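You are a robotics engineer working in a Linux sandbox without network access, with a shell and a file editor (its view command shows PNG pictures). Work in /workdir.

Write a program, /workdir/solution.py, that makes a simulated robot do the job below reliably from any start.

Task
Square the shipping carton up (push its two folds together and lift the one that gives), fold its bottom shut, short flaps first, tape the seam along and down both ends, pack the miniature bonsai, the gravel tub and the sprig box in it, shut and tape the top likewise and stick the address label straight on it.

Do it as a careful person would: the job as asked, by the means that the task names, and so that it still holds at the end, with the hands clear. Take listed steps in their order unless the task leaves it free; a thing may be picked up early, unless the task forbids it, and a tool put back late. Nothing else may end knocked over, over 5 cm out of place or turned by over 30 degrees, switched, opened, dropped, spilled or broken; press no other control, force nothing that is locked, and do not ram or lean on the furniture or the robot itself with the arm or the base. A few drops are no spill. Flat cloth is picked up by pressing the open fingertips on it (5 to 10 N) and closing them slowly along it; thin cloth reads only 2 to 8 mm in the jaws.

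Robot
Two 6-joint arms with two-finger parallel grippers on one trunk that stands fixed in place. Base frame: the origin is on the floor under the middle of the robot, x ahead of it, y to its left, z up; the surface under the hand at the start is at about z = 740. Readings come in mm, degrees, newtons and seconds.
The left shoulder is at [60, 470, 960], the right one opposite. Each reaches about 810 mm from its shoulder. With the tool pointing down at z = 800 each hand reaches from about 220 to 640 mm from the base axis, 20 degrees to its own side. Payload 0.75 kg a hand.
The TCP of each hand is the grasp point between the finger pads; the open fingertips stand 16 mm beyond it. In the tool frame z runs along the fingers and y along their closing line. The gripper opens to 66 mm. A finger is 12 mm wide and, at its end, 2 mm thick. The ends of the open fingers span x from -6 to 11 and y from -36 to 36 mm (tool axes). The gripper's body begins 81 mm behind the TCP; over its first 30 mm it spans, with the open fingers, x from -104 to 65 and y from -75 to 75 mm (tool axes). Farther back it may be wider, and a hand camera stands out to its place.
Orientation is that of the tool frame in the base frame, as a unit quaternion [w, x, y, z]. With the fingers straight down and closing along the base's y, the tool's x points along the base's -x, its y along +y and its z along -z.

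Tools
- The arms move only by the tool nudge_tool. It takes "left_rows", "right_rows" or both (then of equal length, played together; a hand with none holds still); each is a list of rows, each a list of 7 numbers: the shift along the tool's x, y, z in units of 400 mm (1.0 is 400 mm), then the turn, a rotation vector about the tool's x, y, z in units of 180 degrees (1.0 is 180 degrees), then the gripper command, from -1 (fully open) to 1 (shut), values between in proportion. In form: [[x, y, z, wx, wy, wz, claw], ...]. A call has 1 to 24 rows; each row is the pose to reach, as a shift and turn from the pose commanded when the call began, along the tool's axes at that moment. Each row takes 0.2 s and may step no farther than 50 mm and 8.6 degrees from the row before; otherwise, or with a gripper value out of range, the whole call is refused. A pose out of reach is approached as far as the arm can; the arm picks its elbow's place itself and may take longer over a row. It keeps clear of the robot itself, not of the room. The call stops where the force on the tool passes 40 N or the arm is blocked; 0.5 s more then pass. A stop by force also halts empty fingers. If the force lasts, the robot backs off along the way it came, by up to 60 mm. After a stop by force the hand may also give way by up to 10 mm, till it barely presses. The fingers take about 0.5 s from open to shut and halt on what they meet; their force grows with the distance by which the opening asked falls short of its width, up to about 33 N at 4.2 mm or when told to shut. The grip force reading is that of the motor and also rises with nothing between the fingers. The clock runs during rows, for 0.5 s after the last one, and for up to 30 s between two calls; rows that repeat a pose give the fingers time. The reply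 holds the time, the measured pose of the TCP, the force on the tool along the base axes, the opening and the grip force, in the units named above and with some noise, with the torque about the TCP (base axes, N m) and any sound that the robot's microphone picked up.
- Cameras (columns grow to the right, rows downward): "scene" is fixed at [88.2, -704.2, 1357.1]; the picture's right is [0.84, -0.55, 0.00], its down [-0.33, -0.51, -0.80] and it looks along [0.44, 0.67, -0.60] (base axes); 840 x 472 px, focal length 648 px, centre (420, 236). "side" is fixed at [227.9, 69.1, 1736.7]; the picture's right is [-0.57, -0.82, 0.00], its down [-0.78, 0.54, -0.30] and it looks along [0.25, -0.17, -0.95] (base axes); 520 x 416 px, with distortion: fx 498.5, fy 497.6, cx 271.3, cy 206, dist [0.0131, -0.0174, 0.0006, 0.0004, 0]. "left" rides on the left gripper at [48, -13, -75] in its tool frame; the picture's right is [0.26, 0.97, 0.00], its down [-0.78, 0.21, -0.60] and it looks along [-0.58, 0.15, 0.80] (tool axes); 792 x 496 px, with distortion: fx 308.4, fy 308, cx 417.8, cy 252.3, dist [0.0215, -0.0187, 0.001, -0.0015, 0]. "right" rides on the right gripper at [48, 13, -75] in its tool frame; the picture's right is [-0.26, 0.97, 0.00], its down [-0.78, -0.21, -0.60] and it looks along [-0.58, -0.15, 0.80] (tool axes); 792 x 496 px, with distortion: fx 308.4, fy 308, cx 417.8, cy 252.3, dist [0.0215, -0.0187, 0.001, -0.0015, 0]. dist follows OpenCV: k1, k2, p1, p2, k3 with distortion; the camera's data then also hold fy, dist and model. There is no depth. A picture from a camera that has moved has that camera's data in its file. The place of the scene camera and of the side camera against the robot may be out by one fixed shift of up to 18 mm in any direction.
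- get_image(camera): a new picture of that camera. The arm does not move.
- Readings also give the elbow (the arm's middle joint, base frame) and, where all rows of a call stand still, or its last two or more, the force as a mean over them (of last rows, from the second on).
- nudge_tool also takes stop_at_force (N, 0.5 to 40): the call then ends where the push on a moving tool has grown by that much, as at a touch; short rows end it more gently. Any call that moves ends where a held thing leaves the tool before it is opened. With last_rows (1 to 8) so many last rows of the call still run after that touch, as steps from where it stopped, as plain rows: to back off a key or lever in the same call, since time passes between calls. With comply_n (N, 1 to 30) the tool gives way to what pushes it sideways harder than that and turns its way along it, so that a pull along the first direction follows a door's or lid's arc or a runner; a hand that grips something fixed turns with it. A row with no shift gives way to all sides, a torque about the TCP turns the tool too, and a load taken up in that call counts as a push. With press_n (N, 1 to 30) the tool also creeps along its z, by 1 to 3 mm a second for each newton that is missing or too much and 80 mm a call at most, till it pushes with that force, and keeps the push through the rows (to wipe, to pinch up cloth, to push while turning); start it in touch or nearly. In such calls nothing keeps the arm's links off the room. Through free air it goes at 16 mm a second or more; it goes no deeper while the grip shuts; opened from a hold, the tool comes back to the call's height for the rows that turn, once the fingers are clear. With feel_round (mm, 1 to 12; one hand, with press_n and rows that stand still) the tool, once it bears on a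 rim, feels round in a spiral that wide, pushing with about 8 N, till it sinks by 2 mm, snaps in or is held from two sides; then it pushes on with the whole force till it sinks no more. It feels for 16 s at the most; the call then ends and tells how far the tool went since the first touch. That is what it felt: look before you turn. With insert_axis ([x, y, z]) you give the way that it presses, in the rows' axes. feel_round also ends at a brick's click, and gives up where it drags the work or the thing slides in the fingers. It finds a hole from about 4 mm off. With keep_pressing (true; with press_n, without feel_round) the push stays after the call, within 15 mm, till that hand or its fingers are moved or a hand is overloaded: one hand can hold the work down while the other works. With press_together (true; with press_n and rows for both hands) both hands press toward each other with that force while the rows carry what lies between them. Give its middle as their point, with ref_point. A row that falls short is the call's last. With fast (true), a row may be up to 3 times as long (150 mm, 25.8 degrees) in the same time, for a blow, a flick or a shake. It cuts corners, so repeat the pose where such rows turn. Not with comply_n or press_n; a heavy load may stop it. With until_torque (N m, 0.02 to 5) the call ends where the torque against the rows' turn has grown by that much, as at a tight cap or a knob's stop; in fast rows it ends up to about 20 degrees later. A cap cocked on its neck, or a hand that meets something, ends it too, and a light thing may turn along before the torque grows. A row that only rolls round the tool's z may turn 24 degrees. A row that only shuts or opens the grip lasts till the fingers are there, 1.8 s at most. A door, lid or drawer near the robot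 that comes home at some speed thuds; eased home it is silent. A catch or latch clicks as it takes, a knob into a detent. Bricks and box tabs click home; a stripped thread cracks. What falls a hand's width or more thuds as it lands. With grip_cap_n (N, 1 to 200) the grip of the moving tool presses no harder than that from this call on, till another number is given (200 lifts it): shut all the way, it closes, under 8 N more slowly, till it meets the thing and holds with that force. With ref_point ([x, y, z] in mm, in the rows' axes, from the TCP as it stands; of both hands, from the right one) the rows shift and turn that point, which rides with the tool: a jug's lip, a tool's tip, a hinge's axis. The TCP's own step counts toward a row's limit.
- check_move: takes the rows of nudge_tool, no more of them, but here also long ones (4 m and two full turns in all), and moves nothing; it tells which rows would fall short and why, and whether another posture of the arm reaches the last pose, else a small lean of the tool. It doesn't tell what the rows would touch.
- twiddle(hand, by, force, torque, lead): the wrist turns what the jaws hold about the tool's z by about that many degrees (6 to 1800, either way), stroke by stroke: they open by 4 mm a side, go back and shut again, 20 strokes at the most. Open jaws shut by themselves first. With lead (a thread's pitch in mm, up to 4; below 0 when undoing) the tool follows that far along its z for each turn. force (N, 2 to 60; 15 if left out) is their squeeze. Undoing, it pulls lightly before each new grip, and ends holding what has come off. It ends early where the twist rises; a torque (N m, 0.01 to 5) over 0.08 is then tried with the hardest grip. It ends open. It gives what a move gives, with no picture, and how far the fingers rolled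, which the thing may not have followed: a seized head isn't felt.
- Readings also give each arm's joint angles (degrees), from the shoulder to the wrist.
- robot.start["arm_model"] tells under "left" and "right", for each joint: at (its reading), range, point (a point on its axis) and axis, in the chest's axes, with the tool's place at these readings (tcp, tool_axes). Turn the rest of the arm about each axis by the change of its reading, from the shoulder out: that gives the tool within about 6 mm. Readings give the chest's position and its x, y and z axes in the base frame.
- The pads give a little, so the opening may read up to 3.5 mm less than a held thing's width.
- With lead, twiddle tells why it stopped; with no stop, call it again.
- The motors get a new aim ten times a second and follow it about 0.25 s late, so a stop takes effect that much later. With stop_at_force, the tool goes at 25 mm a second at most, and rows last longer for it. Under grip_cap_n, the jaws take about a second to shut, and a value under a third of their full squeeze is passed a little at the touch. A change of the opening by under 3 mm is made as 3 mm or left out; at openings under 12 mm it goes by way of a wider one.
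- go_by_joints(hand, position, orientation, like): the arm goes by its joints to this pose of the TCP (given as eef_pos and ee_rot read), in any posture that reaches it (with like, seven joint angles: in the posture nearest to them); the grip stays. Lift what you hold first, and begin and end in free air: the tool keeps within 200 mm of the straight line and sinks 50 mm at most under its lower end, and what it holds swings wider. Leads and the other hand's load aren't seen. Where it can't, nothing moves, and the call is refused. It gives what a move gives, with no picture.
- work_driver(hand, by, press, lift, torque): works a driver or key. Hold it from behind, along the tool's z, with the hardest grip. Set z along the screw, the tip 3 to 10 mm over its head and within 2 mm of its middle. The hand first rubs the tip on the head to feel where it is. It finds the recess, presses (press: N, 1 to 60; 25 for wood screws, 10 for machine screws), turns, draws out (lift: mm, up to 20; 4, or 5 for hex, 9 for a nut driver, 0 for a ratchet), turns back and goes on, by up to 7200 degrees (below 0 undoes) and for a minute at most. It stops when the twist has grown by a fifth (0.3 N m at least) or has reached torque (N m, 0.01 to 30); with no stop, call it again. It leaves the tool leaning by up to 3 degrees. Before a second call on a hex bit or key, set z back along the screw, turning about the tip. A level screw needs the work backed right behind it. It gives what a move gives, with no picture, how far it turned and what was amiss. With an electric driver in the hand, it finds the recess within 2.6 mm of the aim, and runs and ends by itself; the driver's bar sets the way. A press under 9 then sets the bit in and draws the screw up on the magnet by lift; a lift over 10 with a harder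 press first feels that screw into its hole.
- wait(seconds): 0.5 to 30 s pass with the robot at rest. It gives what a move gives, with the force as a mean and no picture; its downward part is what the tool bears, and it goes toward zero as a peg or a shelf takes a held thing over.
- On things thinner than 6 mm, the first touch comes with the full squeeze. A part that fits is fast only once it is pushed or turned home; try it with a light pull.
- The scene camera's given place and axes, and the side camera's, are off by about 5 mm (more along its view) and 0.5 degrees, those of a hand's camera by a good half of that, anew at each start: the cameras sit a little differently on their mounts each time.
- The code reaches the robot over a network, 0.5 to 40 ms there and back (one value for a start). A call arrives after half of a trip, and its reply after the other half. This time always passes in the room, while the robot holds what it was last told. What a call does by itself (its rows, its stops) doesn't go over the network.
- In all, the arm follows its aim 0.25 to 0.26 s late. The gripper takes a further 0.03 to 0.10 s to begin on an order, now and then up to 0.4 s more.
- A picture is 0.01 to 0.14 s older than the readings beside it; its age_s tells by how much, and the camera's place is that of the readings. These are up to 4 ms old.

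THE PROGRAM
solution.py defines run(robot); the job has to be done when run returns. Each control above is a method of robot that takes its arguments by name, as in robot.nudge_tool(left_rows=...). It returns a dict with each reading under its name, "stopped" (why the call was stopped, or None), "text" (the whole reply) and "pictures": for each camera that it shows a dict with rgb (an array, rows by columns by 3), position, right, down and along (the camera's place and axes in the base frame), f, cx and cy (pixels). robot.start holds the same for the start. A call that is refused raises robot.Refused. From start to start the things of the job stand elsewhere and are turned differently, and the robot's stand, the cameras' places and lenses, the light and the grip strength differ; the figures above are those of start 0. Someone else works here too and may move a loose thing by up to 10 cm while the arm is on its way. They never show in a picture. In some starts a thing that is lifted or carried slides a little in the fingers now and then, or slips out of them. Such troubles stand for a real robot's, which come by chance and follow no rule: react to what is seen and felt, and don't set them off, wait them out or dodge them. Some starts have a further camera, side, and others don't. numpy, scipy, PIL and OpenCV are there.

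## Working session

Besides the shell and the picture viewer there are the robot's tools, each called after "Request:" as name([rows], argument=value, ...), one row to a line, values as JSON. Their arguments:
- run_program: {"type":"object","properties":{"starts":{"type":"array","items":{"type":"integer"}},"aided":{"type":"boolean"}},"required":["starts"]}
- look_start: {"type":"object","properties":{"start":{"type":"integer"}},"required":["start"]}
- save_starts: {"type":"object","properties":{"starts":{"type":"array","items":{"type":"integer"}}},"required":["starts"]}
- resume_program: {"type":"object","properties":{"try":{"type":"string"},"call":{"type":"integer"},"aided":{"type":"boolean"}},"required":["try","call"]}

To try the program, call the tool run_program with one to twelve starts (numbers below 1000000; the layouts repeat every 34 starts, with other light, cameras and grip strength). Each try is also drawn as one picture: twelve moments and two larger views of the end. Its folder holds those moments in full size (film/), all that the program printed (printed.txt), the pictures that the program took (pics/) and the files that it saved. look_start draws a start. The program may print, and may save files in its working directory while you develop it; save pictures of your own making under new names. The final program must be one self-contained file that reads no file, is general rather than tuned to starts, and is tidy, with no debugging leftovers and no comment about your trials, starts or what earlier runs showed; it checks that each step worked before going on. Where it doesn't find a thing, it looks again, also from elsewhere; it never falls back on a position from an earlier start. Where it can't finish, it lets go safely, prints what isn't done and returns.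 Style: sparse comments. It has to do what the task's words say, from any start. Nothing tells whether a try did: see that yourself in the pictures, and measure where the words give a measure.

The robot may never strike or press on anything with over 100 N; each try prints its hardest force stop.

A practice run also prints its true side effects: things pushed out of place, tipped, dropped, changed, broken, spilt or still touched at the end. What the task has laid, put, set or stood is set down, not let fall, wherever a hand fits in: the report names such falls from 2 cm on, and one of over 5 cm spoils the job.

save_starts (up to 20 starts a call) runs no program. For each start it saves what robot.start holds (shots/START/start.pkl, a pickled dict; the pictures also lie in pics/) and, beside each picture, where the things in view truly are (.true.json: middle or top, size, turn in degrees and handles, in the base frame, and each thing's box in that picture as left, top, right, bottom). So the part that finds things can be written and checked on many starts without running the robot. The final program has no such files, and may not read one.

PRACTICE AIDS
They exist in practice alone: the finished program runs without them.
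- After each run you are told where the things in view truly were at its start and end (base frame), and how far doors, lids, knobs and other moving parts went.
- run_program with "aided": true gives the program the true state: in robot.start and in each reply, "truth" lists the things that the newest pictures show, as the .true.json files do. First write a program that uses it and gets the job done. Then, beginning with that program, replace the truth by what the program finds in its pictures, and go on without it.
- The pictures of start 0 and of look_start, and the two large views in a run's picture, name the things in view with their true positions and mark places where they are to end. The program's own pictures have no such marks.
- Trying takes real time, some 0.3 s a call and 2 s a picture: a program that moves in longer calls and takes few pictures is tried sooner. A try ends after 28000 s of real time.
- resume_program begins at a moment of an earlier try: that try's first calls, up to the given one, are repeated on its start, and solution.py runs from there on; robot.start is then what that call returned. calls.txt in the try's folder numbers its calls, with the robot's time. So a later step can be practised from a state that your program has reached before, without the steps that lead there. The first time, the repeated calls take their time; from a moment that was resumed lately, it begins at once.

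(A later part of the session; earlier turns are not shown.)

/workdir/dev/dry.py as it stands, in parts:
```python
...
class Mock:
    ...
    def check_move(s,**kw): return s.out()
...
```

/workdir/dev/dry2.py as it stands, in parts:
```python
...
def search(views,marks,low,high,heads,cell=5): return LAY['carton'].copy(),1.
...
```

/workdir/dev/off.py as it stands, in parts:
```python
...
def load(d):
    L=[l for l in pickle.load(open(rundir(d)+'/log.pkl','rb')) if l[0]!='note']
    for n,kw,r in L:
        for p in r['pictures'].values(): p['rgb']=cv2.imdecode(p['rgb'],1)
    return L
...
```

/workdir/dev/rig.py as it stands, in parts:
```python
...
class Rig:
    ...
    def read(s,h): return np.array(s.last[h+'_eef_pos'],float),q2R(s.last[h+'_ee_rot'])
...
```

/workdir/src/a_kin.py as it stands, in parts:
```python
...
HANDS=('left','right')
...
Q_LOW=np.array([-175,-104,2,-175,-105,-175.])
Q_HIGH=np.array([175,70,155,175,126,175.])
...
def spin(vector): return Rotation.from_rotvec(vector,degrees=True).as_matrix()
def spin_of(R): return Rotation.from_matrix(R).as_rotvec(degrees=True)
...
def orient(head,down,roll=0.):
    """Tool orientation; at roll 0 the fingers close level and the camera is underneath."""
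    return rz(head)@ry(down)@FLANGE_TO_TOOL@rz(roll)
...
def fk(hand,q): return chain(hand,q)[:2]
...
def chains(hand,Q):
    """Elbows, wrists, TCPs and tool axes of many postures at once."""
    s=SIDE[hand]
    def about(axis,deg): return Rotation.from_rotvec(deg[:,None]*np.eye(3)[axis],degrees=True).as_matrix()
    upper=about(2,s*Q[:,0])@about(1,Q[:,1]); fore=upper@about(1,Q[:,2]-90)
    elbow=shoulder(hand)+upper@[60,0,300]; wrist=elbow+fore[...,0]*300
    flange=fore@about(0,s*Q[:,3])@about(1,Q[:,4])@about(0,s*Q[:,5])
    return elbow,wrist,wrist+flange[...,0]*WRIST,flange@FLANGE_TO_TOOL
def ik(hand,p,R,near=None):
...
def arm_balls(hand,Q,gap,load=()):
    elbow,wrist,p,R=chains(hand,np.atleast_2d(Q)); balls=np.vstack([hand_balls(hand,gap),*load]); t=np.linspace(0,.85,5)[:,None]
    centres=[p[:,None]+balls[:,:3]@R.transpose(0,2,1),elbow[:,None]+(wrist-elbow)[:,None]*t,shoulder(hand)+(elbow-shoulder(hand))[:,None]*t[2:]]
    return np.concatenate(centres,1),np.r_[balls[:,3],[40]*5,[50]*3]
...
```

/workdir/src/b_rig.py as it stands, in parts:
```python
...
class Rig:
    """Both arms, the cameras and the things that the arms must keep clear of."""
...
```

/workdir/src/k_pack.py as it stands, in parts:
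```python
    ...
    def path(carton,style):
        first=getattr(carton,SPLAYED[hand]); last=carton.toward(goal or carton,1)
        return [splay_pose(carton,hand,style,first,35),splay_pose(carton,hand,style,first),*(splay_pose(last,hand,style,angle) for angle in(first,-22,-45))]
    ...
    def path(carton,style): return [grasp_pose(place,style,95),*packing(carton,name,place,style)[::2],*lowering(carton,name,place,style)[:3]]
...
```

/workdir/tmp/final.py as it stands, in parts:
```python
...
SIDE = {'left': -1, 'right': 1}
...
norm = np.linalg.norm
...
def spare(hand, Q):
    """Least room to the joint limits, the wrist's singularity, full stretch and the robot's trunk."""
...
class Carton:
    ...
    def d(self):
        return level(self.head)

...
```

```bash
cd /workdir && cat tmp/oor.py; python3 tmp/oor.py 113 | cut -c1-260; cat tmp/x_rec.py; cat bx
```

```text
import pickle,glob,re,sys
for d in sorted(glob.glob('runs/09[3-9]*')+glob.glob('runs/1*')) if len(sys.argv)<2 else glob.glob('runs/'+sys.argv[1]+'*'):
    try: L=pickle.load(open(d+'/log.pkl','rb'))
    except: continue
    seen=0
    for i,(n,kw,r) in enumerate(L):
        t=r.get('text','')
        if 'out of reach' in t or 'short by' in t:
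            h='left' if 'left_rows' in kw else 'right'; m=[l for l in t.split('\n') if 'reach' in l or 'short by' in l]; seen+=1
            if seen<4: print(d[5:],i,[k[0] for k in kw if 'rows' in k],r[h+'_joint angles'],r[h+'_eef_pos'],m[0][:230])
113_start61 116 ['r'] [58.3, 19.1, 0.0, 131.7, -23.7, 26.5, 75.5] [256.9, -219.5, 766.3] right hand out of reach, approached as far as the arm can: row 3 (row 3: the arm would meet the robot's body; short by 5.0 mm and 0.0 degrees)
113_start54 189 ['l'] [81.0, 42.3, 0.0, 94.6, -119.1, 52.5, 54.7] [289.4, -91.5, 887.4] left hand out of reach, approached as far as the arm can: row 1 (row 1: the arm would meet the robot's body; short by 7.0 mm and 1.0 degrees)
113_start54 215 ['l'] [80.4, 43.3, 0.0, 94.6, -118.5, 52.2, 54.4] [294.6, -87.2, 875.1] left hand out of reach, approached as far as the arm can: row 1 (row 1: the arm would meet the robot's body; short by 11.0 mm and 1.0 degrees)
113_start54 241 ['l'] [80.4, 43.5, 0.0, 94.3, -118.6, 52.1, 54.3] [294.5, -88.1, 874.1] left hand out of reach, approached as far as the arm can: row 1 (row 1: the arm would meet the robot's body; short by 10.0 mm and 1.0 degrees)
113_start56 130 ['r'] [50.8, 13.1, 0.0, 128.4, 23.4, 50.9, -139.1] [189.1, -214.3, 816.9] right hand out of reach, approached as far as the arm can: row 1 (row 1: the arm would meet the robot's body; short by 18.0 mm and 1.0 degrees)
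113_start56 156 ['r'] [49.7, 12.7, 0.0, 128.3, 22.7, 51.8, -137.6] [193.4, -218.9, 819.2] right hand out of reach, approached as far as the arm can: row 12 (row 12: the arm would meet the robot's body; short by 3.0 mm and 2.0 degrees)
113_start56 161 ['r'] [50.7, 14.6, 0.0, 128.0, 23.2, 49.8, -139.0] [192.3, -213.8, 809.2] right hand out of reach, approached as far as the arm can: row 1 (row 1: the arm would meet the robot's body; short by 10.0 mm and 0.0 degrees)
def experiment(rig):
    rig.turning=False; rig.gun_home=rig.places['tape gun'].copy(); rig.gun_out=True; del rig.things['tape gun']; rig.places['tape gun']=np.array([559,-300,120.]); expect(rig,rig.carton.but(x=392,y=-182,head=-51,front=90,back=90,left=90,right=90))
    for attempt in range(3):
        try: recover(rig); break
        except Trouble as t: print('Trouble',t); DBG_TRACE()
    return True
#!/usr/bin/env python3
# bx run snapshot-step call file   builds a solution that runs experiment(rig) from file, resumed at any call
import sys,glob,pickle,base64,os
os.chdir('/workdir'); run,first,call,f=sys.argv[1:]; d=sorted(glob.glob(f'runs/{run}*'))[0]; _,raw=pickle.load(open(d+'/state.pkl','rb'))[int(first)]
src=''.join(open(x).read() for x in sorted(glob.glob('src/[a-y]_*.py')))+f'\nSTATE={base64.b64encode(raw).decode()!r}; OFFSET={call}; FIRST={first}; LAST=99\n'+open('dev/hook.py').read()+open(f).read()+'''
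old_skip=DBG_SKIP
def DBG_SKIP(rig,number):
    if old_skip(rig,number): return True
    if number==FIRST:
        for arm in rig.arms.values(): arm.update(ROBOT.start); arm.forget(); arm.hold(None); arm.gap=arm.opening
        if not experiment(rig): raise SystemExit
'''
compile(src,'solution.py','exec'); open('solution.py','w').write(src)
```

```bash
cd /workdir && python3 -c "
import pickle
s=pickle.load(open('shots/0/start.pkl','rb'))
print(s.keys()); print(s['arm_model'])
"; ls runs | tail -20; ls tmp | head -100
```

```text
dict_keys(['stopped', 'text', 't', 'left_eef_pos', 'left_ee_rot', 'left_force', 'left_torque', 'left_opening', 'left_grasp_force', 'left_joint angles', 'left_elbow', 'right_eef_pos', 'right_ee_rot', 'right_force', 'right_torque', 'right_opening', 'right_grasp_force', 'right_joint angles', 'right_elbow', 'chest position', 'chest axes', 'pictures', 'arm_model'])
{'left': {'at': [40.54, 7.75, 0.0, 88.83, 0.03, 84.64, 40.38], 'range': [[-175.0, 175.0], [-104.0, 70.0], [0.0, 0.0], [2.0, 178.0], [-175.0, 175.0], [-105.0, 126.0], [-175.0, 175.0]], 'point': [[60.0, 470.0, -48.0], [60.0, 470.0, 0.0], [60.0, 470.0, 0.0], [135.6, 405.4, 289.2], [286.6, 276.2, 266.3], [362.0, 211.6, 254.9], [360.3, 213.0, 150.1]], 'axis': [[0.0, 0.0, -1.0], [0.65, 0.7599, 0.0], [0.0, 0.0, 0.0], [0.65, 0.7599, 0.0], [-0.7549, 0.6457, 0.1146], [0.65, 0.76, -0.0005], [0.0164, -0.0134, 0.9998]], 'slides': [False, False, False, False, False, False, False], 'tcp': [358.8, 214.3, 55.2], 'tool_axes': [[-0.9999, 0.0019, 0.0157], [0.0021, 0.9999, 0.0134], [-0.0156, 0.0134, -0.9998]]}, 'right': {'at': [50.91, 11.51, 0.0, 77.43, 0.08, 92.1, 50.62], 'range': [[-175.0, 175.0], [-104.0, 70.0], [0.0, 0.0], [2.0, 178.0], [-175.0, 175.0], [-105.0, 126.0], [-175.0, 175.0]], 'point': [[60.0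, -470.0, -48.1], [60.0, -470.0, 0.0], [60.0, -470.0, 0.0], [134.5, -378.2, 282.1], [260.6, -223.0, 285.8], [323.7, -145.4, 287.6], [322.4, -146.8, 182.9]], 'axis': [[0.0, 0.0, 1.0], [-0.7762, 0.6305, 0.0], [0.0, 0.0, 0.0], [-0.7762, 0.6305, 0.0], [0.6304, 0.776, 0.0184], [-0.7762, 0.6305, 0.0013], [-0.0126, -0.0134, -0.9998]], 'slides': [False, False, False, False, False, False, False], 'tcp': [321.2, -148.1, 87.9], 'tool_axes': [[-0.9999, -0.0043, 0.0118], [-0.0044, 0.9999, -0.0133], [-0.0118, -0.0134, -0.9998]]}}
111_start45
111_start48
111_start49
111_start50
111_start51
111_start52
111_start53
112_start50
113_start54
113_start55
113_start56
113_start57
113_start58
113_start59
113_start60
113_start61
113_start63
113_start64
113_start65
113_start67
a.txt
a1.py
a2.py
a3.py
an1.py
an2.py
an3.py
an4.py
at.py
b.txt
b1.py
bench.py
c1.py
c1.txt
cal1.pkl
cal7.pkl
cal_004_start1.pkl
cal_004_start7.pkl
col.py
cov2.py
cover.py
d0.txt
d1.txt
d2.txt
dims.py
e1.py
e2.py
e3.py
ed.py
edges.pkl
edges.py
fe.py
final.py
fr2.py
fr3.py
fric.py
fs.py
g1.py
g2.py
g3.py
g4.py
g5.py
g6.py
g7.py
gt.py
gun.pkl
gunshape.npy
hist.py
hull.py
hull0.npy
hull66.npy
keep.pkl
ko.pkl
lay.py
lays.py
le.py
lf.py
lg.py
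log.pkl
m.png
m1.png
m2.png
m3.png
mkx.py
mont.py
oor.py
out.txt
ov.py
pl1.py
pl2.py
pl3.py
pl4.py
q1.py
q2.py
q3.py
q4.py
q5.py
r1.py
rec.pkl
rough.pkl
slip.py
slips.py
state.pkl
stiff.py
sub.py
t1.py
t2.py
t3.py
t4.py
t5.py
t6.py
t7.py
t8.py
t9.py
tab.py
v.py
w1.py
w2.py
w3.py
w4.py
```

```bash
cd /workdir && cat > tmp/x_trunk.py <<'EOF'
import pickle
def run(robot):
    rig=Rig(robot); rng=np.random.default_rng(0); out=[]
    def trunk(hand,q):
        c,r=arm_balls(hand,q,66); return (np.maximum(c[...,0]-174,c[...,2]-846)-r).min()
    def good(q): return q is not None and (q>Q_LOW+6).all() and (q<Q_HIGH-6).all() and q[4]>12
    for hand in HANDS:
        p0,R0=rig[hand].read
        for k in range(NCALL):
            while True:
                p=np.array([rng.uniform(130,420),rng.uniform(-420,420),rng.uniform(745,1050)]); R=orient(rng.uniform(-120,120),rng.uniform(-5,115),rng.uniform(-180,180))
                q=ik(hand,p,R)
                if good(q) and abs(q[3])<150 and abs(q[5])<160 and -15<trunk(hand,q)<60: break
            poses=[]; q0=ik(hand,p0,R0)
            for t in (.2,.4,.6,.8): poses.append(fk(hand,q0+(q-q0)*t))
            poses.append((p,R))
            for _ in range(12):
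                for _ in range(50):
                    p2=p+rng.normal(size=3)*18; R2=R@spin(rng.normal(size=3)*6); q2=ik(hand,p2,R2)
                    if good(q2) and abs(q2[3])<160 and abs(q2[5])<165 and -25<trunk(hand,q2)<60 and p2[2]>742: p,R=p2,R2; break
                poses.append((p,R))
            rows=[[float(v) for v in(*((p-p0)@R0/400),*(spin_of(R0.T@R)/180),-1)] for p,R in poses]
            try: reply=robot.check_move(**{hand+'_rows':rows})
            except robot.Refused as e: print('refused',e); continue
            out.append((hand,poses,reply['text']))
            if k<3: print(reply['text'])
    pickle.dump(out,open('trunk.pkl','wb'))
EOF
(cat src/a_kin.py src/b_rig.py src/c_see.py; echo NCALL=150; cat tmp/x_trunk.py) > solution.py
```

```text
(no output)
```

Request:
run_program(starts=[0], aided=true)

```text
start 0: the program ran to its end; ended at 8 s after 300 calls; force stops 0; side effects: none; picture: runs/114_start0/film.png
truly, at the start (base frame, mm): shipping carton middle [378.0, -83.0, 742.0], turned -62.0 degrees; miniature bonsai middle [362.0, 198.0, 783.0], turned 145.0 degrees; shipping carton inside top [334.0, -106.0, 818.0], turned -62.0 degrees; gravel tub middle [288.0, 104.0, 771.0], turned -175.0 degrees; sprig box middle [497.0, 205.0, 757.0], turned 128.0 degrees; address label middle [607.0, 207.0, 815.0], turned -89.0 degrees; shipping carton left bottom flap middle [282.0, -94.0, 748.0], turned to 0.0 degrees (shut 90.0, open 0.0); shipping carton front bottom flap middle [294.0, -127.0, 742.0], turned to 0.0 degrees (shut 90.0, open 0.0); shipping carton left wall middle [361.0, -52.0, 748.0], turned to 2.0 degrees (shut 90.0, open 0.0); shipping carton back bottom flap middle [364.0, -260.0, 751.0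], turned to 0.0 degrees (shut 90.0, open 0.0); shipping carton back wall middle [447.0, -216.0, 751.0], turned to 178.0 degrees (shut 90.0, open 0.0); shipping carton right bottom flap middle [384.0, -289.0, 744.0], turned to -0.0 degrees (shut 90.0, open 0.0); shipping carton right wall middle [464.0, -247.0, 744.0], turned to 2.0 degrees (shut 90.0, open 0.0); shipping carton left top flap middle [441.0, -11.0, 748.0], turned to 0.0 degrees (shut 90.0, open 0.0); shipping carton front top flap middle [461.0, -40.0, 742.0], turned to 0.0 degrees (shut 90.0, open 0.0); label feeder middle [633.0, 208.0, 777.0], turned -89.0 degrees
truly, at the end (base frame, mm): shipping carton middle [378.0, -83.0, 742.0], turned -62.0 degrees; miniature bonsai middle [362.0, 198.0, 783.0], turned 145.0 degrees; shipping carton inside top [334.0, -106.0, 818.0], turned -62.0 degrees; gravel tub middle [288.0, 104.0, 771.0], turned -175.0 degrees; sprig box middle [497.0, 205.0, 757.0], turned 128.0 degrees; address label middle [607.0, 207.0, 815.0], turned -89.0 degrees; shipping carton left bottom flap middle [282.0, -94.0, 748.0], turned to 0.0 degrees (shut 90.0, open 0.0); shipping carton front bottom flap middle [294.0, -127.0, 742.0], turned to 0.0 degrees (shut 90.0, open 0.0); shipping carton left wall middle [361.0, -52.0, 748.0], turned to 2.0 degrees (shut 90.0, open 0.0); shipping carton back bottom flap middle [364.0, -260.0, 751.0], turned to 0.0 degrees (shut 90.0, open 0.0); shipping carton back wall middle [447.0, -216.0, 751.0], turned to 178.0 degrees (shut 90.0, open 0.0); shipping carton right bottom flap middle [384.0, -289.0, 744.0], turned to -0.0 degrees (shut 90.0, open 0.0); shipping carton right wall middle [464.0, -247.0, 744.0], turned to 2.0 degrees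 (shut 90.0, open 0.0); shipping carton left top flap middle [441.0, -11.0, 748.0], turned to 0.0 degrees (shut 90.0, open 0.0); shipping carton front top flap middle [461.0, -40.0, 742.0], turned to 0.0 degrees (shut 90.0, open 0.0); shipping carton back top flap middle [530.0, -173.0, 751.0], turned to 0.0 degrees (shut 90.0, open 0.0)
truly, parts that move: shipping carton left bottom flap turns from 90 (shut) to 0 (open) degrees: 0 at the start, 0 to 0 on the way, 0 at the end; shipping carton front bottom flap turns from 90 (shut) to 0 (open) degrees: 0 at the start, 0 to 0 on the way, 0 at the end; shipping carton left wall turns from 90 (shut) to 0 (open) degrees: 2 at the start, 2 to 2 on the way, 2 at the end; shipping carton back bottom flap turns from 90 (shut) to 0 (open) degrees: 0 at the start, 0 to 0 on the way, 0 at the end; shipping carton back wall turns from 90 (shut) to 0 (open) degrees: 178 at the start, 178 to 178 on the way, 178 at the end; shipping carton right bottom flap turns from 90 (shut) to 0 (open) degrees: -0 at the start, -0 to -0 on the way, -0 at the end; shipping carton right wall turns from 90 (shut) to 0 (open) degrees: 2 at the start, 2 to 2 on the way, 2 at the end; shipping carton left top flap turns from 90 (shut) to 0 (open) degrees: 0 at the start, 0 to 0 on the way, 0 at the end
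every row is in reach
left hand would fall short: row 7, 8, 9, 10, 11, 12, 13, 14, 15, 16, 17 (row 7: the arm would meet the robot's body; short by 6.0 mm and 2.0 degrees; no clear posture reaches the last pose from here; it does with the tool turned by [-19.0, 23.0, -1.0] degrees about the base axes)
every row is in reach
every row is in reach
right hand would fall short: row 4, 5, 6, 7, 8, 9, 10, 11, 12, 13, 14, 15, 16, 17 (row 4: joint 4 at its end (1 is at the shoulder); short by 14.0 mm and 57.0 degrees; another posture of the arm reaches the last pose)
every row is in reach
```

```bash
cd /workdir && cat > tmp/trunk_fit.py <<'EOF'
import pickle,re,glob
exec(open('src/a_kin.py').read())
D=[]
for f in glob.glob('runs/11[45]_start0/trunk.pkl'):
  for hand,poses,text in pickle.load(open(f,'rb')):
    m=re.search(r'fall short: row ([\d, ]+) \(row (\d+): ([^;]*); short by ([\d.]+) mm and ([\d.]+)',text)
    first=int(m[2])-1 if m else 99
    for i,(p,R) in enumerate(poses):
        if i>first: break
        if i==first and 'body' not in m[3]: break
        q=ik(hand,p,R)
        if q is not None: D.append((hand,q,i==first,float(m[4]) if i==first else 0))
print(len(D),sum(d[2] for d in D))
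def parts(hand,q):
    e,w,p,R=[x[0] for x in chains(hand,q[None])]; return e,w,p,R
if __name__=='__main__':
  for hand,q,bad,s in D:
    if bad:
        e,w,p,R=parts(hand,q); c,r=arm_balls(hand,q,66); g=np.maximum(c[0,:,0]-174,c[0,:,2]-846)-r; k=g.argmin()
        print(hand[0],np.round(q).astype(int),'wrist',w.round(),'tcp',p.round(),'short',s,'model',g[k].round(),k,c[0,k].round())
EOF
python3 tmp/trunk_fit.py | cut -c1-200 | head -70
```

```text
3663 78
l [ 27  16 148  49  27 -73] wrist [258. 371. 944.] tcp [221. 314. 756.] short 6.0 model -11.0 15 [180. 319. 853.]
l [-14  42 148  75  78 -21] wrist [247. 518. 849.] tcp [237. 321. 818.] short 13.0 model -13.0 19 [179. 407. 836.]
l [ 58  15 126  -7  57  15] wrist [ 231.  194. 1000.] tcp [215. 258. 812.] short 7.0 model -13.0 3 [185. 216. 843.]
l [ 40   4 148  -7  33 -14] wrist [227. 328. 991.] tcp [223. 349. 792.] short 12.0 model -15.0 4 [185. 320. 852.]
l [ 57   4 143 -16  51  94] wrist [ 193.  266. 1000.] tcp [195. 340. 815.] short 10.0 model -14.0 7 [177. 368. 845.]
l [ 69  37  94  -5  61 130] wrist [222.  46. 962.] tcp [221.  93. 768.] short 17.0 model -17.0 9 [183. 102. 834.]
l [ 58  23 149 -94  31  46] wrist [173. 287. 914.] tcp [276. 316. 745.] short 17.0 model -13.0 10 [179. 304. 785.]
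l [ 83  -6 142 -17  52  48] wrist [  88.  234. 1047.] tcp [131. 264. 855.] short 8.0 model -18.0 0 [110. 244. 834.]
l [  39   52  137  118  116 -154] wrist [235. 328. 800.] tcp [210. 144. 873.] short 27.0 model -19.0 25 [180. 215. 810.]
l [ 89  -2 148 -19  61 155] wrist [  63.  254. 1011.] tcp [119. 338. 839.] short 19.0 model -25.0 0 [149. 322. 827.]
l [ 12  44 148 105  83 111] wrist [245. 431. 841.] tcp [250. 235. 806.] short 14.0 model -7.0 23 [172. 335. 874.]
l [ 67  50 105 -28 103  96] wrist [216. 107. 837.] tcp [231. 303. 805.] short 33.0 model -18.0 25 [181. 218. 791.]
l [ 72  32  97  -6  89 -25] wrist [200.  48. 993.] tcp [182. 171. 837.] short 5.0 model -18.0 0 [148. 182. 834.]
l [ 77  50  79 -40 103  35] wrist [173. -19. 916.] tcp [265. 135. 829.] short 13.0 model -9.0 15 [183.  70. 821.]
l [ 71  48  65  10  58 110] wrist [ 232.  -40. 1001.] tcp [215. -78. 806.] short 15.0 model -11.0 8 [187. -39. 842.]
l [  68   59   98 -102  100   -6] wrist [208.  94. 787.] tcp [396. 142. 836.] short 13.0 model -12.0 30 [202. 110. 828.]
l [ 61  -6 144  15  44  32] wrist [ 173.  271. 1042.] tcp [141. 255. 846.] short 12.0 model -22.0 5 [149. 286. 830.]
l [ 53  45 117 124  80  60] wrist [272. 193. 847.] tcp [213.   2. 849.] short 8.0 model -23.0 23 [186. 128. 784.]
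l [ 78  59  48 -12  53  40] wrist [179. -93. 978.] tcp [ 228. -156.  795.] short 11.0 model -18.0 4 [ 181. -168.  854.]
l [ 55  11 142 118  22 126] wrist [204. 261. 976.] tcp [215. 127. 828.] short 11.0 model -0.0 10 [192. 228. 851.]
l [ 83  22 134 -76  65  92] wrist [ 97. 181. 942.] tcp [270. 208. 846.] short 26.0 model -23.0 15 [169. 178. 833.]
l [ 76  35  87 -13  72 -27] wrist [ 177.    8. 1013.] tcp [208.  63. 823.] short 14.0 model -25.0 2 [166.  71. 838.]
l [ 34  39 134 102  84  12] wrist [285. 318. 857.] tcp [211. 133. 840.] short 6.0 model -14.0 8 [184. 186. 848.]
l [69 38 91  5 37 31] wrist [224.  36. 965.] tcp [229. -11. 771.] short 4.0 model -21.0 25 [178.  26. 848.]
l [ 60  30 103  14  66 -90] wrist [272. 104. 983.] tcp [202. 134. 799.] short 5.0 model -7.0 3 [191. 163. 851.]
l [ 57  38 124 115  92 -58] wrist [236. 198. 875.] tcp [126.  34. 906.] short 14.0 model -24.0 19 [142. 115. 840.]
l [  33   16  142   17   37 -125] wrist [269. 332. 954.] tcp [210. 330. 764.] short 6.0 model -4.0 10 [188. 369. 859.]
l [ 71  50  83 -27  92 -54] wrist [222.  10. 902.] tcp [265. 161. 777.] short 13.0 model -24.0 23 [185.  40. 786.]
l [ 56  18 130  33  32  32] wrist [233. 214. 973.] tcp [193. 170. 782.] short 7.0 model -5.0 19 [187. 246. 855.]
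l [ 74  34 111 -19  99  93] wrist [170.  94. 929.] tcp [185. 276. 848.] short 17.0 model -17.0 15 [175. 173. 826.]
l [ 69  61  85 -33 111 -36] wrist [222.  41. 802.] tcp [258. 236. 776.] short 10.0 model -10.0 10 [182. 165. 790.]
l [ 95   9 148 -58  54 153] wrist [ 42. 246. 972.] tcp [180. 266. 830.] short 19.0 model -21.0 7 [161. 305. 842.]
l [ 38  15 145 -15  43 108] wrist [251. 324. 955.] tcp [217. 395. 771.] short 16.0 model -11.0 8 [187. 403. 823.]
l [ 55   8 143 -28  35   8] wrist [202. 269. 985.] tcp [240. 307. 793.] short 10.0 model -13.0 4 [187. 281. 842.]
l [ 84  27 114 -35  76 150] wrist [101.  93. 966.] tcp [200. 197. 828.] short 19.0 model -23.0 7 [162. 216. 840.]
l [ 37  15 138   0  57 104] wrist [279. 306. 969.] tcp [200. 366. 796.] short 19.0 model -18.0 8 [179. 368. 852.]
l [ 65  28 108   0  47 105] wrist [229. 104. 979.] tcp [223. 115. 780.] short 6.0 model -4.0 9 [196. 146. 844.]
l [-31  29 137  45  94 155] wrist [291. 610. 903.] tcp [243. 417. 883.] short 4.0 model 15.0 10 [207. 516. 871.]
l [ 69  51  73 -32  78 -92] wrist [246. -14. 931.] tcp [320.  79. 771.] short 5.0 model -12.0 23 [197.  27. 824.]
l [ 79  31 110 -66  34 159] wrist [136.  83. 956.] tcp [250.  35. 799.] short 9.0 model -21.0 19 [171.  97. 831.]
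l [ 76  27  95  12  70 100] wrist [ 167.   40. 1041.] tcp [121.  70. 849.] short 27.0 model -23.0 0 [134.  43. 829.]
l [ 77  55  54 -14  81 -45] wrist [186. -80. 987.] tcp [226. -37. 797.] short 16.0 model -18.0 4 [177. -24. 854.]
r [ 28  25 147 112  58  47] wrist [ 257. -365.  910.] tcp [ 251. -189.  815.] short 5.0 model -10.0 23 [ 199. -324.  807.]
r [  72   48   72    1   65 -119] wrist [224.  26. 964.] tcp [217.  10. 765.] short 27.0 model 0.0 20 [216.  19. 880.]
r [ 65  23 118  -5  42 -82] wrist [ 215. -144.  980.] tcp [ 222. -157.  781.] short 11.0 model -3.0 9 [ 197. -192.  844.]
r [ 92  32  91 -33  67 -26] wrist [  48.   -8. 1022.] tcp [148. -22. 850.] short 12.0 model -23.0 5 [132. -46. 829.]
r [ 91  29 107 -82  42  76] wrist [ 55. -64. 975.] tcp [187.  25. 855.] short 9.0 model -23.0 6 [160.  38. 834.]
r [ 11  26 135  27  71  17] wrist [ 336. -416.  919.] tcp [ 183. -358.  805.] short 29.0 model -20.0 0 [ 160. -386.  801.]
r [ 61  28 119 -18  46 -11] wrist [ 234. -159.  947.] tcp [ 254. -214.  756.] short 14.0 model -7.0 19 [ 185. -203.  835.]
r [ 75  45 100 -42 115  10] wrist [168. -56. 883.] tcp [ 245. -240.  874.] short 8.0 model -19.0 14 [ 173. -176.  831.]
r [ 75  48  71 -13  52  26] wrist [200.  35. 966.] tcp [243.  57. 772.] short 12.0 model -20.0 19 [166.  68. 844.]
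r [ 54  25 123   9  45 -82] wrist [ 262. -194.  954.] tcp [ 219. -217.  760.] short 7.0 model -7.0 23 [ 187. -134.  874.]
r [ 78  25 103   1  77   3] wrist [ 144.  -61. 1020.] tcp [ 125. -143.  839.] short 10.0 model -25.0 5 [  91. -139.  827.]
r [ 86  51  73 -53 107  58] wrist [100.  49. 936.] tcp [244. -74. 872.] short 38.0 model -24.0 19 [165. -12. 840.]
r [ 35  18 132  32  73 -77] wrist [ 305. -298.  964.] tcp [ 154. -280.  835.] short 16.0 model -13.0 0 [ 167. -278.  802.]
r [ 69  20 120 -24  19  18] wrist [ 184. -142.  992.] tcp [235. -80. 809.] short 6.0 model -15.0 8 [183. -78. 839.]
r [ 73  20 108   3  78  77] wrist [ 175.  -92. 1036.] tcp [ 140. -173.  857.] short 4.0 model -20.0 5 [ 139. -147.  832.]
r [ 38  25 133  23  46 127] wrist [ 290. -288.  926.] tcp [ 199. -289.  749.] short 31.0 model -19.0 3 [ 179. -275.  804.]
r [ 67  41  98 -36  53 -61] wrist [234. -67. 921.] tcp [ 313. -120.  746.] short 32.0 model -12.0 23 [197. -56. 802.]
r [ 90  13 119 -37  39 129] wrist [  62. -122. 1035.] tcp [138. -76. 856.] short 3.0 model -17.0 0 [ 137. -105.  835.]
r [ 58  13 137 -25  39 -15] wrist [ 204. -235.  979.] tcp [ 239. -280.  788.] short 9.0 model -16.0 9 [ 184. -271.  840.]
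r [ 85  58  55 -64  69  45] wrist [108.  90. 947.] tcp [277. 107. 842.] short 3.0 model -20.0 19 [172. 112. 835.]
r [ 71  43  70  32  67 -83] wrist [ 230.   26. 1020.] tcp [142.  69. 847.] short 4.0 model -20.0 0 [157.  98. 832.]
r [ 20 -24 149  11  76  61] wrist [ 228. -408. 1088.] tcp [ 153. -397.  904.] short 34.0 model 33.0 5 [ 171. -372.  885.]
r [ 48 -13 145 -12  73  76] wrist [ 204. -313. 1062.] tcp [ 176. -401.  885.] short 5.0 model 7.0 5 [ 187. -379.  858.]
r [ 91  42  69 -12  76 -39] wrist [  50.   56. 1036.] tcp [ 91.  33. 842.] short 15.0 model -25.0 5 [ 69.   8. 827.]
r [ 47  -7 147  18  38 -76] wrist [ 207. -314. 1034.] tcp [ 185. -280.  839.] short 17.0 model -24.0 5 [ 152. -289.  828.]
r [ 64  20 123 -16  57  39] wrist [ 209. -164.  982.] tcp [ 224. -240.  798.] short 16.0 model -7.0 9 [ 193. -183.  839.]
r [75 48 66 -1 70 61] wrist [202.  47. 996.] tcp [202.  31. 797.] short 5.0 model -9.0 9 [191.  80. 855.]
```

```bash
cd /workdir && cat > tmp/trunk2.py <<'EOF'
import sys; sys.path.insert(0,'tmp')
from trunk_fit import *
for hand,q in(('left',[81,43,94.6,-119,52,54.5]),('left',[72.7,56.2,72.4,-95.5,22.8,20.8]),('left',[70.4,47.3,91.7,-116.5,24.4,43.5]),('left',[71.8,64.6,55,-74.5,11.1,-8.6]),('right',[50.8,13.1,128.4,23.4,50.9,-139]),('right',[58.3,19.1,131.7,-23.7,26.5,75.5])):
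    q=np.array(q,float); e,w,p,R=parts(hand,q); c,r=arm_balls(hand,q,66); g=np.maximum(c[0,:,0]-174,c[0,:,2]-846)-r; k=g.argmin(); print(hand,w.round(),p.round(),g[k].round(),k,c[0,k].round(),spare(hand,q))
G=np.array([(lambda c,r:(np.maximum(c[0,:,0]-174,c[0,:,2]-846)-r))(*arm_balls(h,q,66)) for h,q,_,_ in D]); bad=np.array([d[2] for d in D]); g=G.min(1)
for lo in range(-30,40,4): m=(g>=lo)&(g<lo+4); print(lo,m.sum(),bad[m].sum())
EOF
python3 tmp/trunk2.py
```

```text
3663 78
left [131.  25. 917.] [288. -91. 878.] 9.0 10 [201. -50. 836.] 14.589128259265635
left [214. -24. 890.] [ 331. -143.  781.] -9.0 23 [ 200. -138.  841.] -2.7104307560888685
left [214.  39. 893.] [332. -75. 780.] -7.0 23 [202. -75. 843.] -0.7196138066221636
left [234. -60. 886.] [ 321. -205.  781.] -14.0 23 [ 195. -169.  841.] -8.295702139088661
right [ 258. -227. 1004.] [ 189. -214.  817.] -1.0 7 [ 190. -256.  833.] 5.450715440712571
right [ 218. -214.  962.] [ 257. -219.  766.] -8.0 25 [ 191. -207.  839.] -2.1760788582192845
-30 0 0
-26 27 16
-22 31 15
-18 35 11
-14 50 18
-10 67 9
-6 67 4
-2 101 2
2 102 0
6 119 1
10 122 0
14 124 1
18 147 0
22 155 0
26 144 0
30 172 1
34 179 0
38 176 0
```

```bash
cd /workdir && cat > tmp/trunk3.py <<'EOF'
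import sys; sys.path.insert(0,'tmp')
from trunk_fit import *
for h,q,bad,s in D:
    e,w,p,R=parts(h,q)
    if w[0]<175 and w[2]<960 and abs(w[1])<150: 
        c,r=arm_balls(h,q,66); g=np.maximum(c[0,:,0]-174,c[0,:,2]-846)-r
        print(h,q.round(),w.round(),p.round(),bad,g.min().round())
L=pickle.load(open('runs/113_start54/log.pkl','rb'))
for i in range(184,191):
    n,kw,r=L[i]; print(i,n,[k for k in kw],[r.get(k) for k in('left_joint angles','left_eef_pos','right_joint angles','right_eef_pos')],[l for l in r.get('text','').split('\n') if 'reach' in l])
EOF
python3 tmp/trunk3.py | cut -c1-330 | tail -50; grep -n "def raise_move" -A32 src/h_square.py
```

```text
right [ 94.  52.  74. -83.  85.  91.] [ 23.  45. 920.] [220.  60. 890.] False -16.0
right [ 94.  53.  68. -74.  93.  97.] [ 20.  61. 941.] [214.  40. 898.] False -4.0
right [  95.   27.  122. -104.   69.   99.] [  31. -128.  942.] [205. -36. 904.] False 0.0
right [  89.   32.  120. -117.   68.  105.] [  67. -121.  920.] [235. -16. 892.] False -17.0
right [  94.   29.  114. -101.   66.   91.] [ 31. -94. 954.] [204.  -3. 910.] False 9.0
right [  90.   28.  115. -105.   58.   95.] [ 60. -96. 955.] [224.   1. 897.] False 4.0
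right [  86.   30.  117. -121.   55.  109.] [  84. -105.  940.] [233.  19. 892.] False -3.0
right [  85.   27.  119. -114.   46.   97.] [  92. -116.  952.] [235.  -2. 870.] False -14.0
right [ 86.  46.  83. -51. 107. 143.] [ 90.  21. 936.] [ 231. -109.  881.] False -14.0
right [ 84.  38.  94. -61. 106. 159.] [110. -16. 959.] [ 265. -137.  926.] False 27.0
right [ 74.  29. 124. -41. 107. -78.] [ 150. -146.  928.] [ 228. -329.  912.] False -5.0
right [ 80.  27. 125. -38. 115. -77.] [ 120. -143.  934.] [ 199. -326.  940.] False 11.0
right [ 75.  40. 101. -83.  85. 121.] [168. -57. 917.] [ 357. -114.  888.] False 23.0
right [ 77.  47.  92. -78.  85. 116.] [164. -24. 895.] [349. -84. 855.] False -1.0
right [ 79.  52.  81. -77.  86. 121.] [153.  12. 887.] [339. -47. 846.] False -9.0
right [ 79.  48.  90. -79.  87. 131.] [147. -14. 893.] [336. -70. 860.] False -1.0
right [ 80.  46.  98. -84.  87. 131.] [137. -43. 883.] [330. -89. 860.] False -9.0
right [ 80.  38.  96. -74.  83. 108.] [137. -28. 953.] [321. -82. 898.] False 27.0
right [ 80.  44.  89. -80.  87. 108.] [141.  -6. 929.] [332. -55. 897.] False 32.0
right [ 79.  40.  92. -87.  82. 110.] [145. -17. 948.] [341. -42. 921.] False 51.0
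right [ 83.  36.  99. -92.  93. 104.] [112. -36. 955.] [310. -62. 967.] False 41.0
right [ 76.  28. 116. -52. 115. -39.] [ 152. -114.  950.] [ 255. -285.  953.] False -17.0
right [ 78.  39. 103. -45. 111.   6.] [145. -58. 917.] [ 245. -229.  892.] False -7.0
right [ 75.  45. 100. -42. 115.  10.] [168. -56. 883.] [ 245. -240.  874.] True -19.0
right [ 76.  30. 120. -87.  79.  82.] [ 144. -128.  929.] [ 336. -166.  889.] False 26.0
right [ 82.  40. 115. -88.  94.  88.] [ 113. -107.  883.] [ 308. -146.  892.] False -9.0
right [ 84.  35. 110. -81.  91.  80.] [101. -78. 924.] [ 294. -126.  907.] False 11.0
right [ 79.  38. 106. -81.  93.  70.] [135. -70. 914.] [ 322. -137.  903.] False 23.0
right [ 80.  44.  93. -70. 100.  54.] [141. -22. 916.] [ 310. -125.  896.] False 17.0
right [ 83.  48.  84. -61. 104.  51.] [121.  11. 913.] [ 276. -110.  876.] False 0.0
right [ 86.  51.  73. -53. 107.  58.] [100.  49. 936.] [244. -74. 872.] True -24.0
right [ 85.  58.  55. -64.  69.  45.] [108.  90. 947.] [277. 107. 842.] True -20.0
right [ 88.  34. 113. -35. 120.  42.] [ 76. -90. 924.] [ 169. -266.  930.] False 1.0
right [ 87.  36. 103. -25. 117.  45.] [ 82. -48. 944.] [ 148. -232.  906.] False -2.0
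right [ 88.  36.  98. -27. 111.  43.] [ 77. -28. 957.] [ 157. -197.  887.] False -7.0
right [ 75.  35. 109. -48. 101. -22.] [161. -86. 932.] [ 270. -246.  884.] False -6.0
right [ 76.  49.  89. -47. 118. -26.] [171. -16. 887.] [ 258. -195.  877.] False -8.0
right [ 78.  47.  93. -52. 115. -31.] [152. -24. 895.] [ 263. -190.  885.] True -12.0
right [100.  54.  62. -77.  74.  29.] [-39.  68. 950.] [139. 132. 887.] False -13.0
right [103.  63.  44. -66.  83.  21.] [-66.  97. 956.] [110. 136. 871.] False -22.0
right [103.  60.  54. -75.  79.  24.] [-65.  80. 938.] [116. 136. 876.] False -25.0
right [104.  55.  62. -71.  79.  42.] [-71.  61. 948.] [109. 110. 876.] False -20.0
right [103.  55.  61. -73.  75.  34.] [-68.  66. 955.] [106. 131. 882.] False -14.0
184 nudge_tool ['left_rows'] [[51.2, 29.3, 0.0, 88.8, -119.0, -8.2, 23.2], [435.8, -37.9, 945.7], [13.7, -22.6, 0.0, 118.8, -5.6, 74.3, 14.0], [327.9, -424.1, 1031.1]] []
185 go_by_joints ['hand', 'position', 'orientation', 'like'] [[54.9, 28.7, 0.0, 89.4, -118.9, 0.2, 28.3], [426.9, -51.0, 958.9], [13.6, -22.6, 0.0, 118.9, -5.6, 74.3, 14.0], [327.8, -424.1, 1031.0]] []
186 go_by_joints ['hand', 'position', 'orientation', 'like'] [[59.2, 28.7, 0.0, 90.1, -118.7, 9.3, 33.0], [411.3, -64.9, 968.7], [13.6, -22.6, 0.0, 118.9, -5.6, 74.3, 14.0], [327.7, -424.2, 1030.9]] []
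187 go_by_joints ['hand', 'position', 'orientation', 'like'] [[64.5, 30.5, 0.0, 91.2, -119.9, 19.6, 39.2], [386.8, -79.4, 960.2], [13.6, -22.6, 0.0, 118.9, -5.6, 74.3, 14.0], [327.6, -424.2, 1030.8]] []
188 nudge_tool ['left_rows'] [[81.0, 42.2, 0.0, 94.7, -119.6, 52.5, 54.7], [288.9, -92.1, 888.4], [13.6, -22.6, 0.0, 118.9, -5.6, 74.3, 14.0], [327.5, -424.4, 1030.9]] []
189 nudge_tool ['left_rows'] [[81.0, 42.3, 0.0, 94.6, -119.1, 52.5, 54.7], [289.4, -91.5, 887.4], [13.6, -22.6, 0.0, 118.9, -5.6, 74.3, 14.0], [327.5, -424.4, 1030.9]] ["left hand out of reach, approached as far as the arm can: row 1 (row 1: the arm would meet the robot's body; short by 7.0 mm and 1.0 degrees)"]
190 nudge_tool ['left_rows', 'grip_cap_n'] [[80.9, 42.2, 0.0, 94.5, -119.3, 52.2, 54.7], [289.6, -92.3, 887.9], [13.6, -22.6, 0.0, 119.0, -5.6, 74.3, 14.0], [327.4, -424.4, 1030.9]] []
34:def raise_move(goal): return Move('left',lambda carton,style:[raising(carton.but(shear=max(carton.shear,45)),goal,style,*at) for at in((0,55),(0,0),(.33,0),(.66,0),(1,0))],PINCHES,46)
35-def shear_move(hand): return Move(hand,lambda carton,style:[shear_pose(carton,hand,style,65),*(shear_pose(carton.but(shear=shear),hand,style) for shear in(carton.shear,148))],PINCHES,44)
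36-def bench(rig,like,moves): return station(rig,moves,like,range(360,451,15),range(-30,91,15),range(-100,-69,5))
37-def shear_bench(rig): return bench(rig,Carton(385,15,-85,48),[Sweep(*({'shear':shear} for shear in(70,95,120,140))),*map(shear_move,HANDS),*(Move(m.hand,lambda carton,style,m=m:m.path(carton.but(shear=90),style),m.styles,m.gap) for m in FLAP_MOVES)])
38-def bring_flat(rig):
39-    """Pushes the flat carton to where both hands can open it."""
40-    moves=[*PRY_MOVES,*PUSH_MOVES,raise_move(shear_bench(rig))]
41-    for _ in range(6):
42-        for may_drag in(False,True):
43-            goal=station(rig,moves,rig.carton,range(420,556,15),range(-200,-19,15),range(-105,-69,5),partial(first_push,rig,may_drag))
44-            if can_make(rig,moves,goal): break
45-        if goal is rig.carton: break
46-        shove(rig,*first_push(rig,may_drag,goal))
47-    if not can_make(rig,moves,least=-12): raise Trouble('there is no room to open the carton')
48-def pry(rig,entry):
49-    """Pins the lower layer and lifts the free fold, so that the walls keep enough of an angle to be pushed open. Returns the entry height for another try."""
50-    carton,*styles=approach(rig,*PRY_MOVES); floor={hand:0. for hand in HANDS}
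51-    def at(hand,inward,up): return pry_pose(carton,hand,styles[hand=='right'],inward,up+floor[hand])
52-    def height(hand): p,R=rig[hand].pose; return (p+low_tip(R))[2]-TABLE-floor[hand]
53-    rig.move_both({h:at(h,0,12) for h in HANDS},25); rig.settle(*HANDS); rig.move_both({h:at(h,0,-7) for h in HANDS},5)
54-    floor={h:height(h) for h in HANDS}; DBG('floor',floor,MISS())
55-    rig.move('left',*at('left',0,entry),step=5); rig.settle('left',tolerance=.7); rig.move('left',*at('left',19,entry),step=4); DBG('in',MISS('left'))
56-    for up in(3,-2):
57-        if height('left')<8.5 or up>0: rig.move('left',*at('left',20,up),step=3); DBG('pin',height('left'))
58-    pinned=height('left'); between=1.8<pinned<6.5
59-    if between:
60-        rig.move('right',*at('right',0,-2)); rig.move('right',*at('right',24,-2),step=4); DBG('under',MISS('right'))
61-        rig.play({'right':[at('right',24+.8*min(a,12)+142*(1-cos(a)),138*sin(a)) for a in np.arange(1.5,24.1,1.5)]}); DBG_LOOK('lifted'); rig.wait(12)
62-        rig.move('right',*at('right',38,25),step=6)
63-    rig.move('left',*at('left',20,pinned+3.5),step=5); rig.move('left',*at('left',-5,pinned+6.5),step=9)
64-    rig.move('right',*at('right',2,17),step=8); rig.move_both({h:at(h,0,60) for h in HANDS})
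65-    expect(rig,carton.but(shear=2+2*between)); track(rig,('right',),shear=5)
66-    return entry if between else entry+2*np.sign(4-pinned)
```

```bash
cd /workdir && cat > tmp/trunk4.py <<'EOF'
import sys; sys.path.insert(0,'tmp')
from trunk_fit import *
extra=[('left',[81,42.3,94.6,-119.1,52.5,54.7]),('left',[80.4,43.3,94.6,-118.5,52.2,54.4]),('left',[72.7,56.2,72.4,-95.5,22.8,20.8]),('left',[70.4,47.3,91.7,-116.5,24.4,43.5]),('left',[71.8,64.6,55,-74.5,11.1,-8.6]),('right',[50.8,13.1,128.4,23.4,50.9,-139]),('right',[58.3,19.1,131.7,-23.7,26.5,75.5])]
D+=[(h,np.array(q,float),True,0) for h,q in extra]
PR=[fk(h,q) for h,q,_,_ in D]; P=np.array([p for p,_ in PR]); R=np.array([r for _,r in PR]); bad=np.array([d[2] for d in D]); short=np.array([d[3] for d in D]); S=np.array([SIDE[d[0]] for d in D])
def gap(pt,X=174,Z=846):
    v=np.tile(np.array(pt,float),(len(P),1)); v[:,1]*=S
    c=P+np.einsum('nij,nj->ni',R,v); d=np.c_[c[:,0]-X,c[:,2]-Z]; return norm(np.maximum(d,0),axis=1)+np.minimum(d.max(1),0)
grid=list(product(range(-120,91,10),range(-90,91,10),range(-220,21,10)))
for X,Z in((174,846),(170,830),(180,830),(160,820)):
  G=np.array([gap(g,X,Z) for g in grid],dtype=np.float32); rmax=G[:,~bad].min(1); left=set(np.where(bad)[0]); print(X,Z)
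  for it in range(9):
    idx=sorted(left); hit=(G[:,idx]<rmax[:,None]).sum(1)+rmax*.001; k=hit.argmax(); got=[i for i in idx if G[k,i]<rmax[k]]
    print('  ',grid[k],rmax[k].round(),len(got),[i-len(D) for i in got if i>=len(D)-7]); left-=set(got)
  print('  left',len(left)); del G
EOF
python3 tmp/trunk4.py
```

```text
3663 78
174 846
   (0, -30, -40) 32.0 20 []
   (0, 30, -90) 29.0 7 []
   (0, 30, 0) -2.0 7 []
   (-20, -10, -100) 49.0 5 []
   (-20, 60, -120) 5.0 4 [np.int64(-7), np.int64(-6)]
   (-40, 50, -40) -9.0 4 []
   (-110, 30, -140) -14.0 4 [np.int64(-5), np.int64(-3)]
   (-20, 30, -20) 5.0 3 [np.int64(-2)]
   (80, 70, -20) -50.0 3 []
  left 28
170 830
   (0, -30, -20) 28.0 17 []
   (-10, -10, -110) 66.0 9 []
   (10, 40, -70) 29.0 9 []
   (-10, 30, -10) 18.0 9 [np.int64(-2)]
   (-110, 30, -130) -3.0 5 [np.int64(-5), np.int64(-4), np.int64(-3)]
   (0, 30, -30) 26.0 4 []
   (20, 40, 20) -5.0 4 []
   (0, 60, -90) 17.0 3 []
   (10, -40, 20) -7.0 3 []
  left 22
180 830
   (-10, -10, -90) 60.0 19 []
   (0, 50, -70) 20.0 11 []
   (0, -20, -10) 21.0 10 [np.int64(-2)]
   (0, 40, 10) 1.0 8 []
   (-110, 30, -120) -7.0 6 [np.int64(-5), np.int64(-4), np.int64(-3)]
   (0, 40, -30) 14.0 5 []
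   (10, -40, 20) -7.0 4 []
   (0, 60, -90) 16.0 3 []
   (0, -30, -40) 26.0 2 []
  left 17
160 820
   (0, -30, -20) 38.0 16 []
   (-10, -10, -110) 80.0 10 []
   (-20, 50, 20) -1.0 9 [np.int64(-2)]
   (10, 40, -60) 36.0 6 []
   (-20, 40, -30) 26.0 5 []
   (10, 70, -100) 20.0 5 []
   (20, 50, -20) 11.0 4 []
   (-110, 30, -130) 7.0 4 [np.int64(-5), np.int64(-3)]
   (0, -30, -70) 58.0 3 []
  left 23
```

```bash
cd /workdir && cat > tmp/trunk5.py <<'EOF'
import sys; sys.path.insert(0,'tmp')
from trunk_fit import *
from scipy.optimize import minimize
extra=[('left',[81,42.3,94.6,-119.1,52.5,54.7]),('left',[80.4,43.3,94.6,-118.5,52.2,54.4]),('left',[72.7,56.2,72.4,-95.5,22.8,20.8]),('left',[70.4,47.3,91.7,-116.5,24.4,43.5]),('left',[71.8,64.6,55,-74.5,11.1,-8.6]),('right',[50.8,13.1,128.4,23.4,50.9,-139]),('right',[58.3,19.1,131.7,-23.7,26.5,75.5])]
D+=[(h,np.array(q,float),True,0) for h,q in extra]
C=np.array([arm_balls(h,q,66)[0][0] for h,q,_,_ in D]); r=arm_balls('left',D[0][1],66)[1]; bad=np.array([d[2] for d in D])
g=np.maximum(C[...,0]-174,C[...,2]-846)-r
for k in range(len(r)):
    m=~bad; i=np.argsort(g[m,k])[:4]; print(k,r[k],[(int(g[m,k][j]),C[m,k][j].round().astype(int).tolist()) for j in i if g[m,k][j]<0], 'bad',[int(x) for x in g[bad&(g.argmin(1)==k),k]])
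EOF
python3 tmp/trunk5.py | cut -c1-250
```

```text
3663 78
0 6.0 [(-19, [109, 51, 833]), (-18, [125, 96, 833]), (-18, [161, 130, 834]), (-15, [95, -119, 837])] bad [-17, -24, -18, -22, -20, -13, -17, -19, -22]
1 11.0 [(-14, [161, 121, 842]), (-13, [112, 47, 843]), (-12, [164, -12, 844]), (-12, [126, 101, 845])] bad [-16]
2 17.0 [(-16, [175, 230, 842]), (-10, [180, 82, 852]), (-7, [161, 108, 855]), (-6, [177, -173, 857])] bad [-24]
3 24.0 [(-11, [186, 222, 849]), (-11, [160, 227, 859]), (-11, [186, 17, 859]), (-9, [92, -128, 860])] bad [-12, -7, -18, -11, -7]
4 26.0 [(-11, [183, 204, 860]), (-10, [190, 43, 852]), (-8, [103, -109, 864]), (-6, [194, 303, 860])] bad [-14, -17, -13, -18]
5 6.0 [(-19, [70, 41, 833]), (-17, [68, -4, 834]), (-16, [106, 138, 835]), (-15, [147, 53, 837])] bad [-22, -23, -24, -19, 32, 6, -24, -23]
6 11.0 [(-19, [94, 136, 838]), (-16, [104, 134, 841]), (-14, [93, 117, 843]), (-12, [66, 39, 844])] bad [-23, -19]
7 17.0 [(-21, [76, 132, 842]), (-20, [87, 129, 842]), (-17, [75, 113, 846]), (-13, [177, -142, 845])] bad [-13, -20, -22, -16, 0]
8 24.0 [(-24, [66, 123, 845]), (-22, [55, 128, 848]), (-19, [54, 109, 850]), (-14, [124, 116, 855])] bad [-10, -13, -10, -17, -14, -12]
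9 26.0 [(-19, [46, 117, 852]), (-14, [36, 124, 857]), (-13, [34, 103, 858]), (-10, [104, 113, 862])] bad [-16, -3, -2, -15, -7, -9]
10 18.0 [(-8, [183, 220, 838]), (-6, [98, -78, 858]), (-1, [124, 27, 862]), (-1, [190, -104, 858])] bad [-13, 0, -3, -10, 14, 9]
11 18.0 [(-4, [181, 199, 859])] bad []
12 18.0 [] bad []
13 18.0 [] bad []
14 18.0 [(-18, [15, 126, 846]), (-9, [6, 136, 855]), (-7, [164, -172, 857]), (-6, [182, -129, 857])] bad [-18]
15 18.0 [(-15, [126, -93, 848]), (-9, [170, 175, 854]), (-6, [186, -32, 846]), (-5, [186, 113, 814])] bad [-10, -9, -22, -16, -12]
16 18.0 [] bad []
17 18.0 [] bad []
18 18.0 [(-4, [175, 44, 859])] bad []
19 18.0 [(-19, [25, 93, 845]), (-16, [143, -43, 847]), (-16, [75, 110, 847]), (-15, [10, 84, 849])] bad [-12, -23, -4, -20, -7, -20, -23, -20]
20 42.0 [(-8, [208, -91, 878]), (-5, [204, 113, 882]), (-1, [196, 213, 887]), (0, [209, 120, 887])] bad [0, 9]
21 42.0 [(-20, [195, 119, 857]), (-14, [183, 134, 874]), (-11, [176, 64, 877]), (-10, [205, 140, 869])] bad []
22 45.0 [(-24, [194, -107, 851]), (-24, [176, -7, 867]), (-22, [196, 198, 862]), (-22, [197, 72, 825])] bad []
23 35.0 [(-24, [177, 117, 856]), (-22, [180, 179, 859]), (-21, [96, 41, 859]), (-21, [66, 1, 860])] bad [-6, -23, -24, -12, -9, -6, -12, -11, -8, -6, -14]
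24 25.0 [] bad []
25 25.0 [(-23, [153, 10, 848]), (-22, [173, 157, 848]), (-21, [84, 54, 849]), (-19, [155, -6, 851])] bad [-19, -18, -20, -8]
26 40.0 [] bad []
27 40.0 [] bad []
28 40.0 [] bad []
29 40.0 [] bad []
30 40.0 [(-20, [190, 93, 865]), (-18, [195, 111, 865]), (-14, [199, 156, 870]), (-8, [205, -72, 864])] bad [-12]
31 50.0 [] bad []
32 50.0 [] bad []
33 50.0 [] bad []
```

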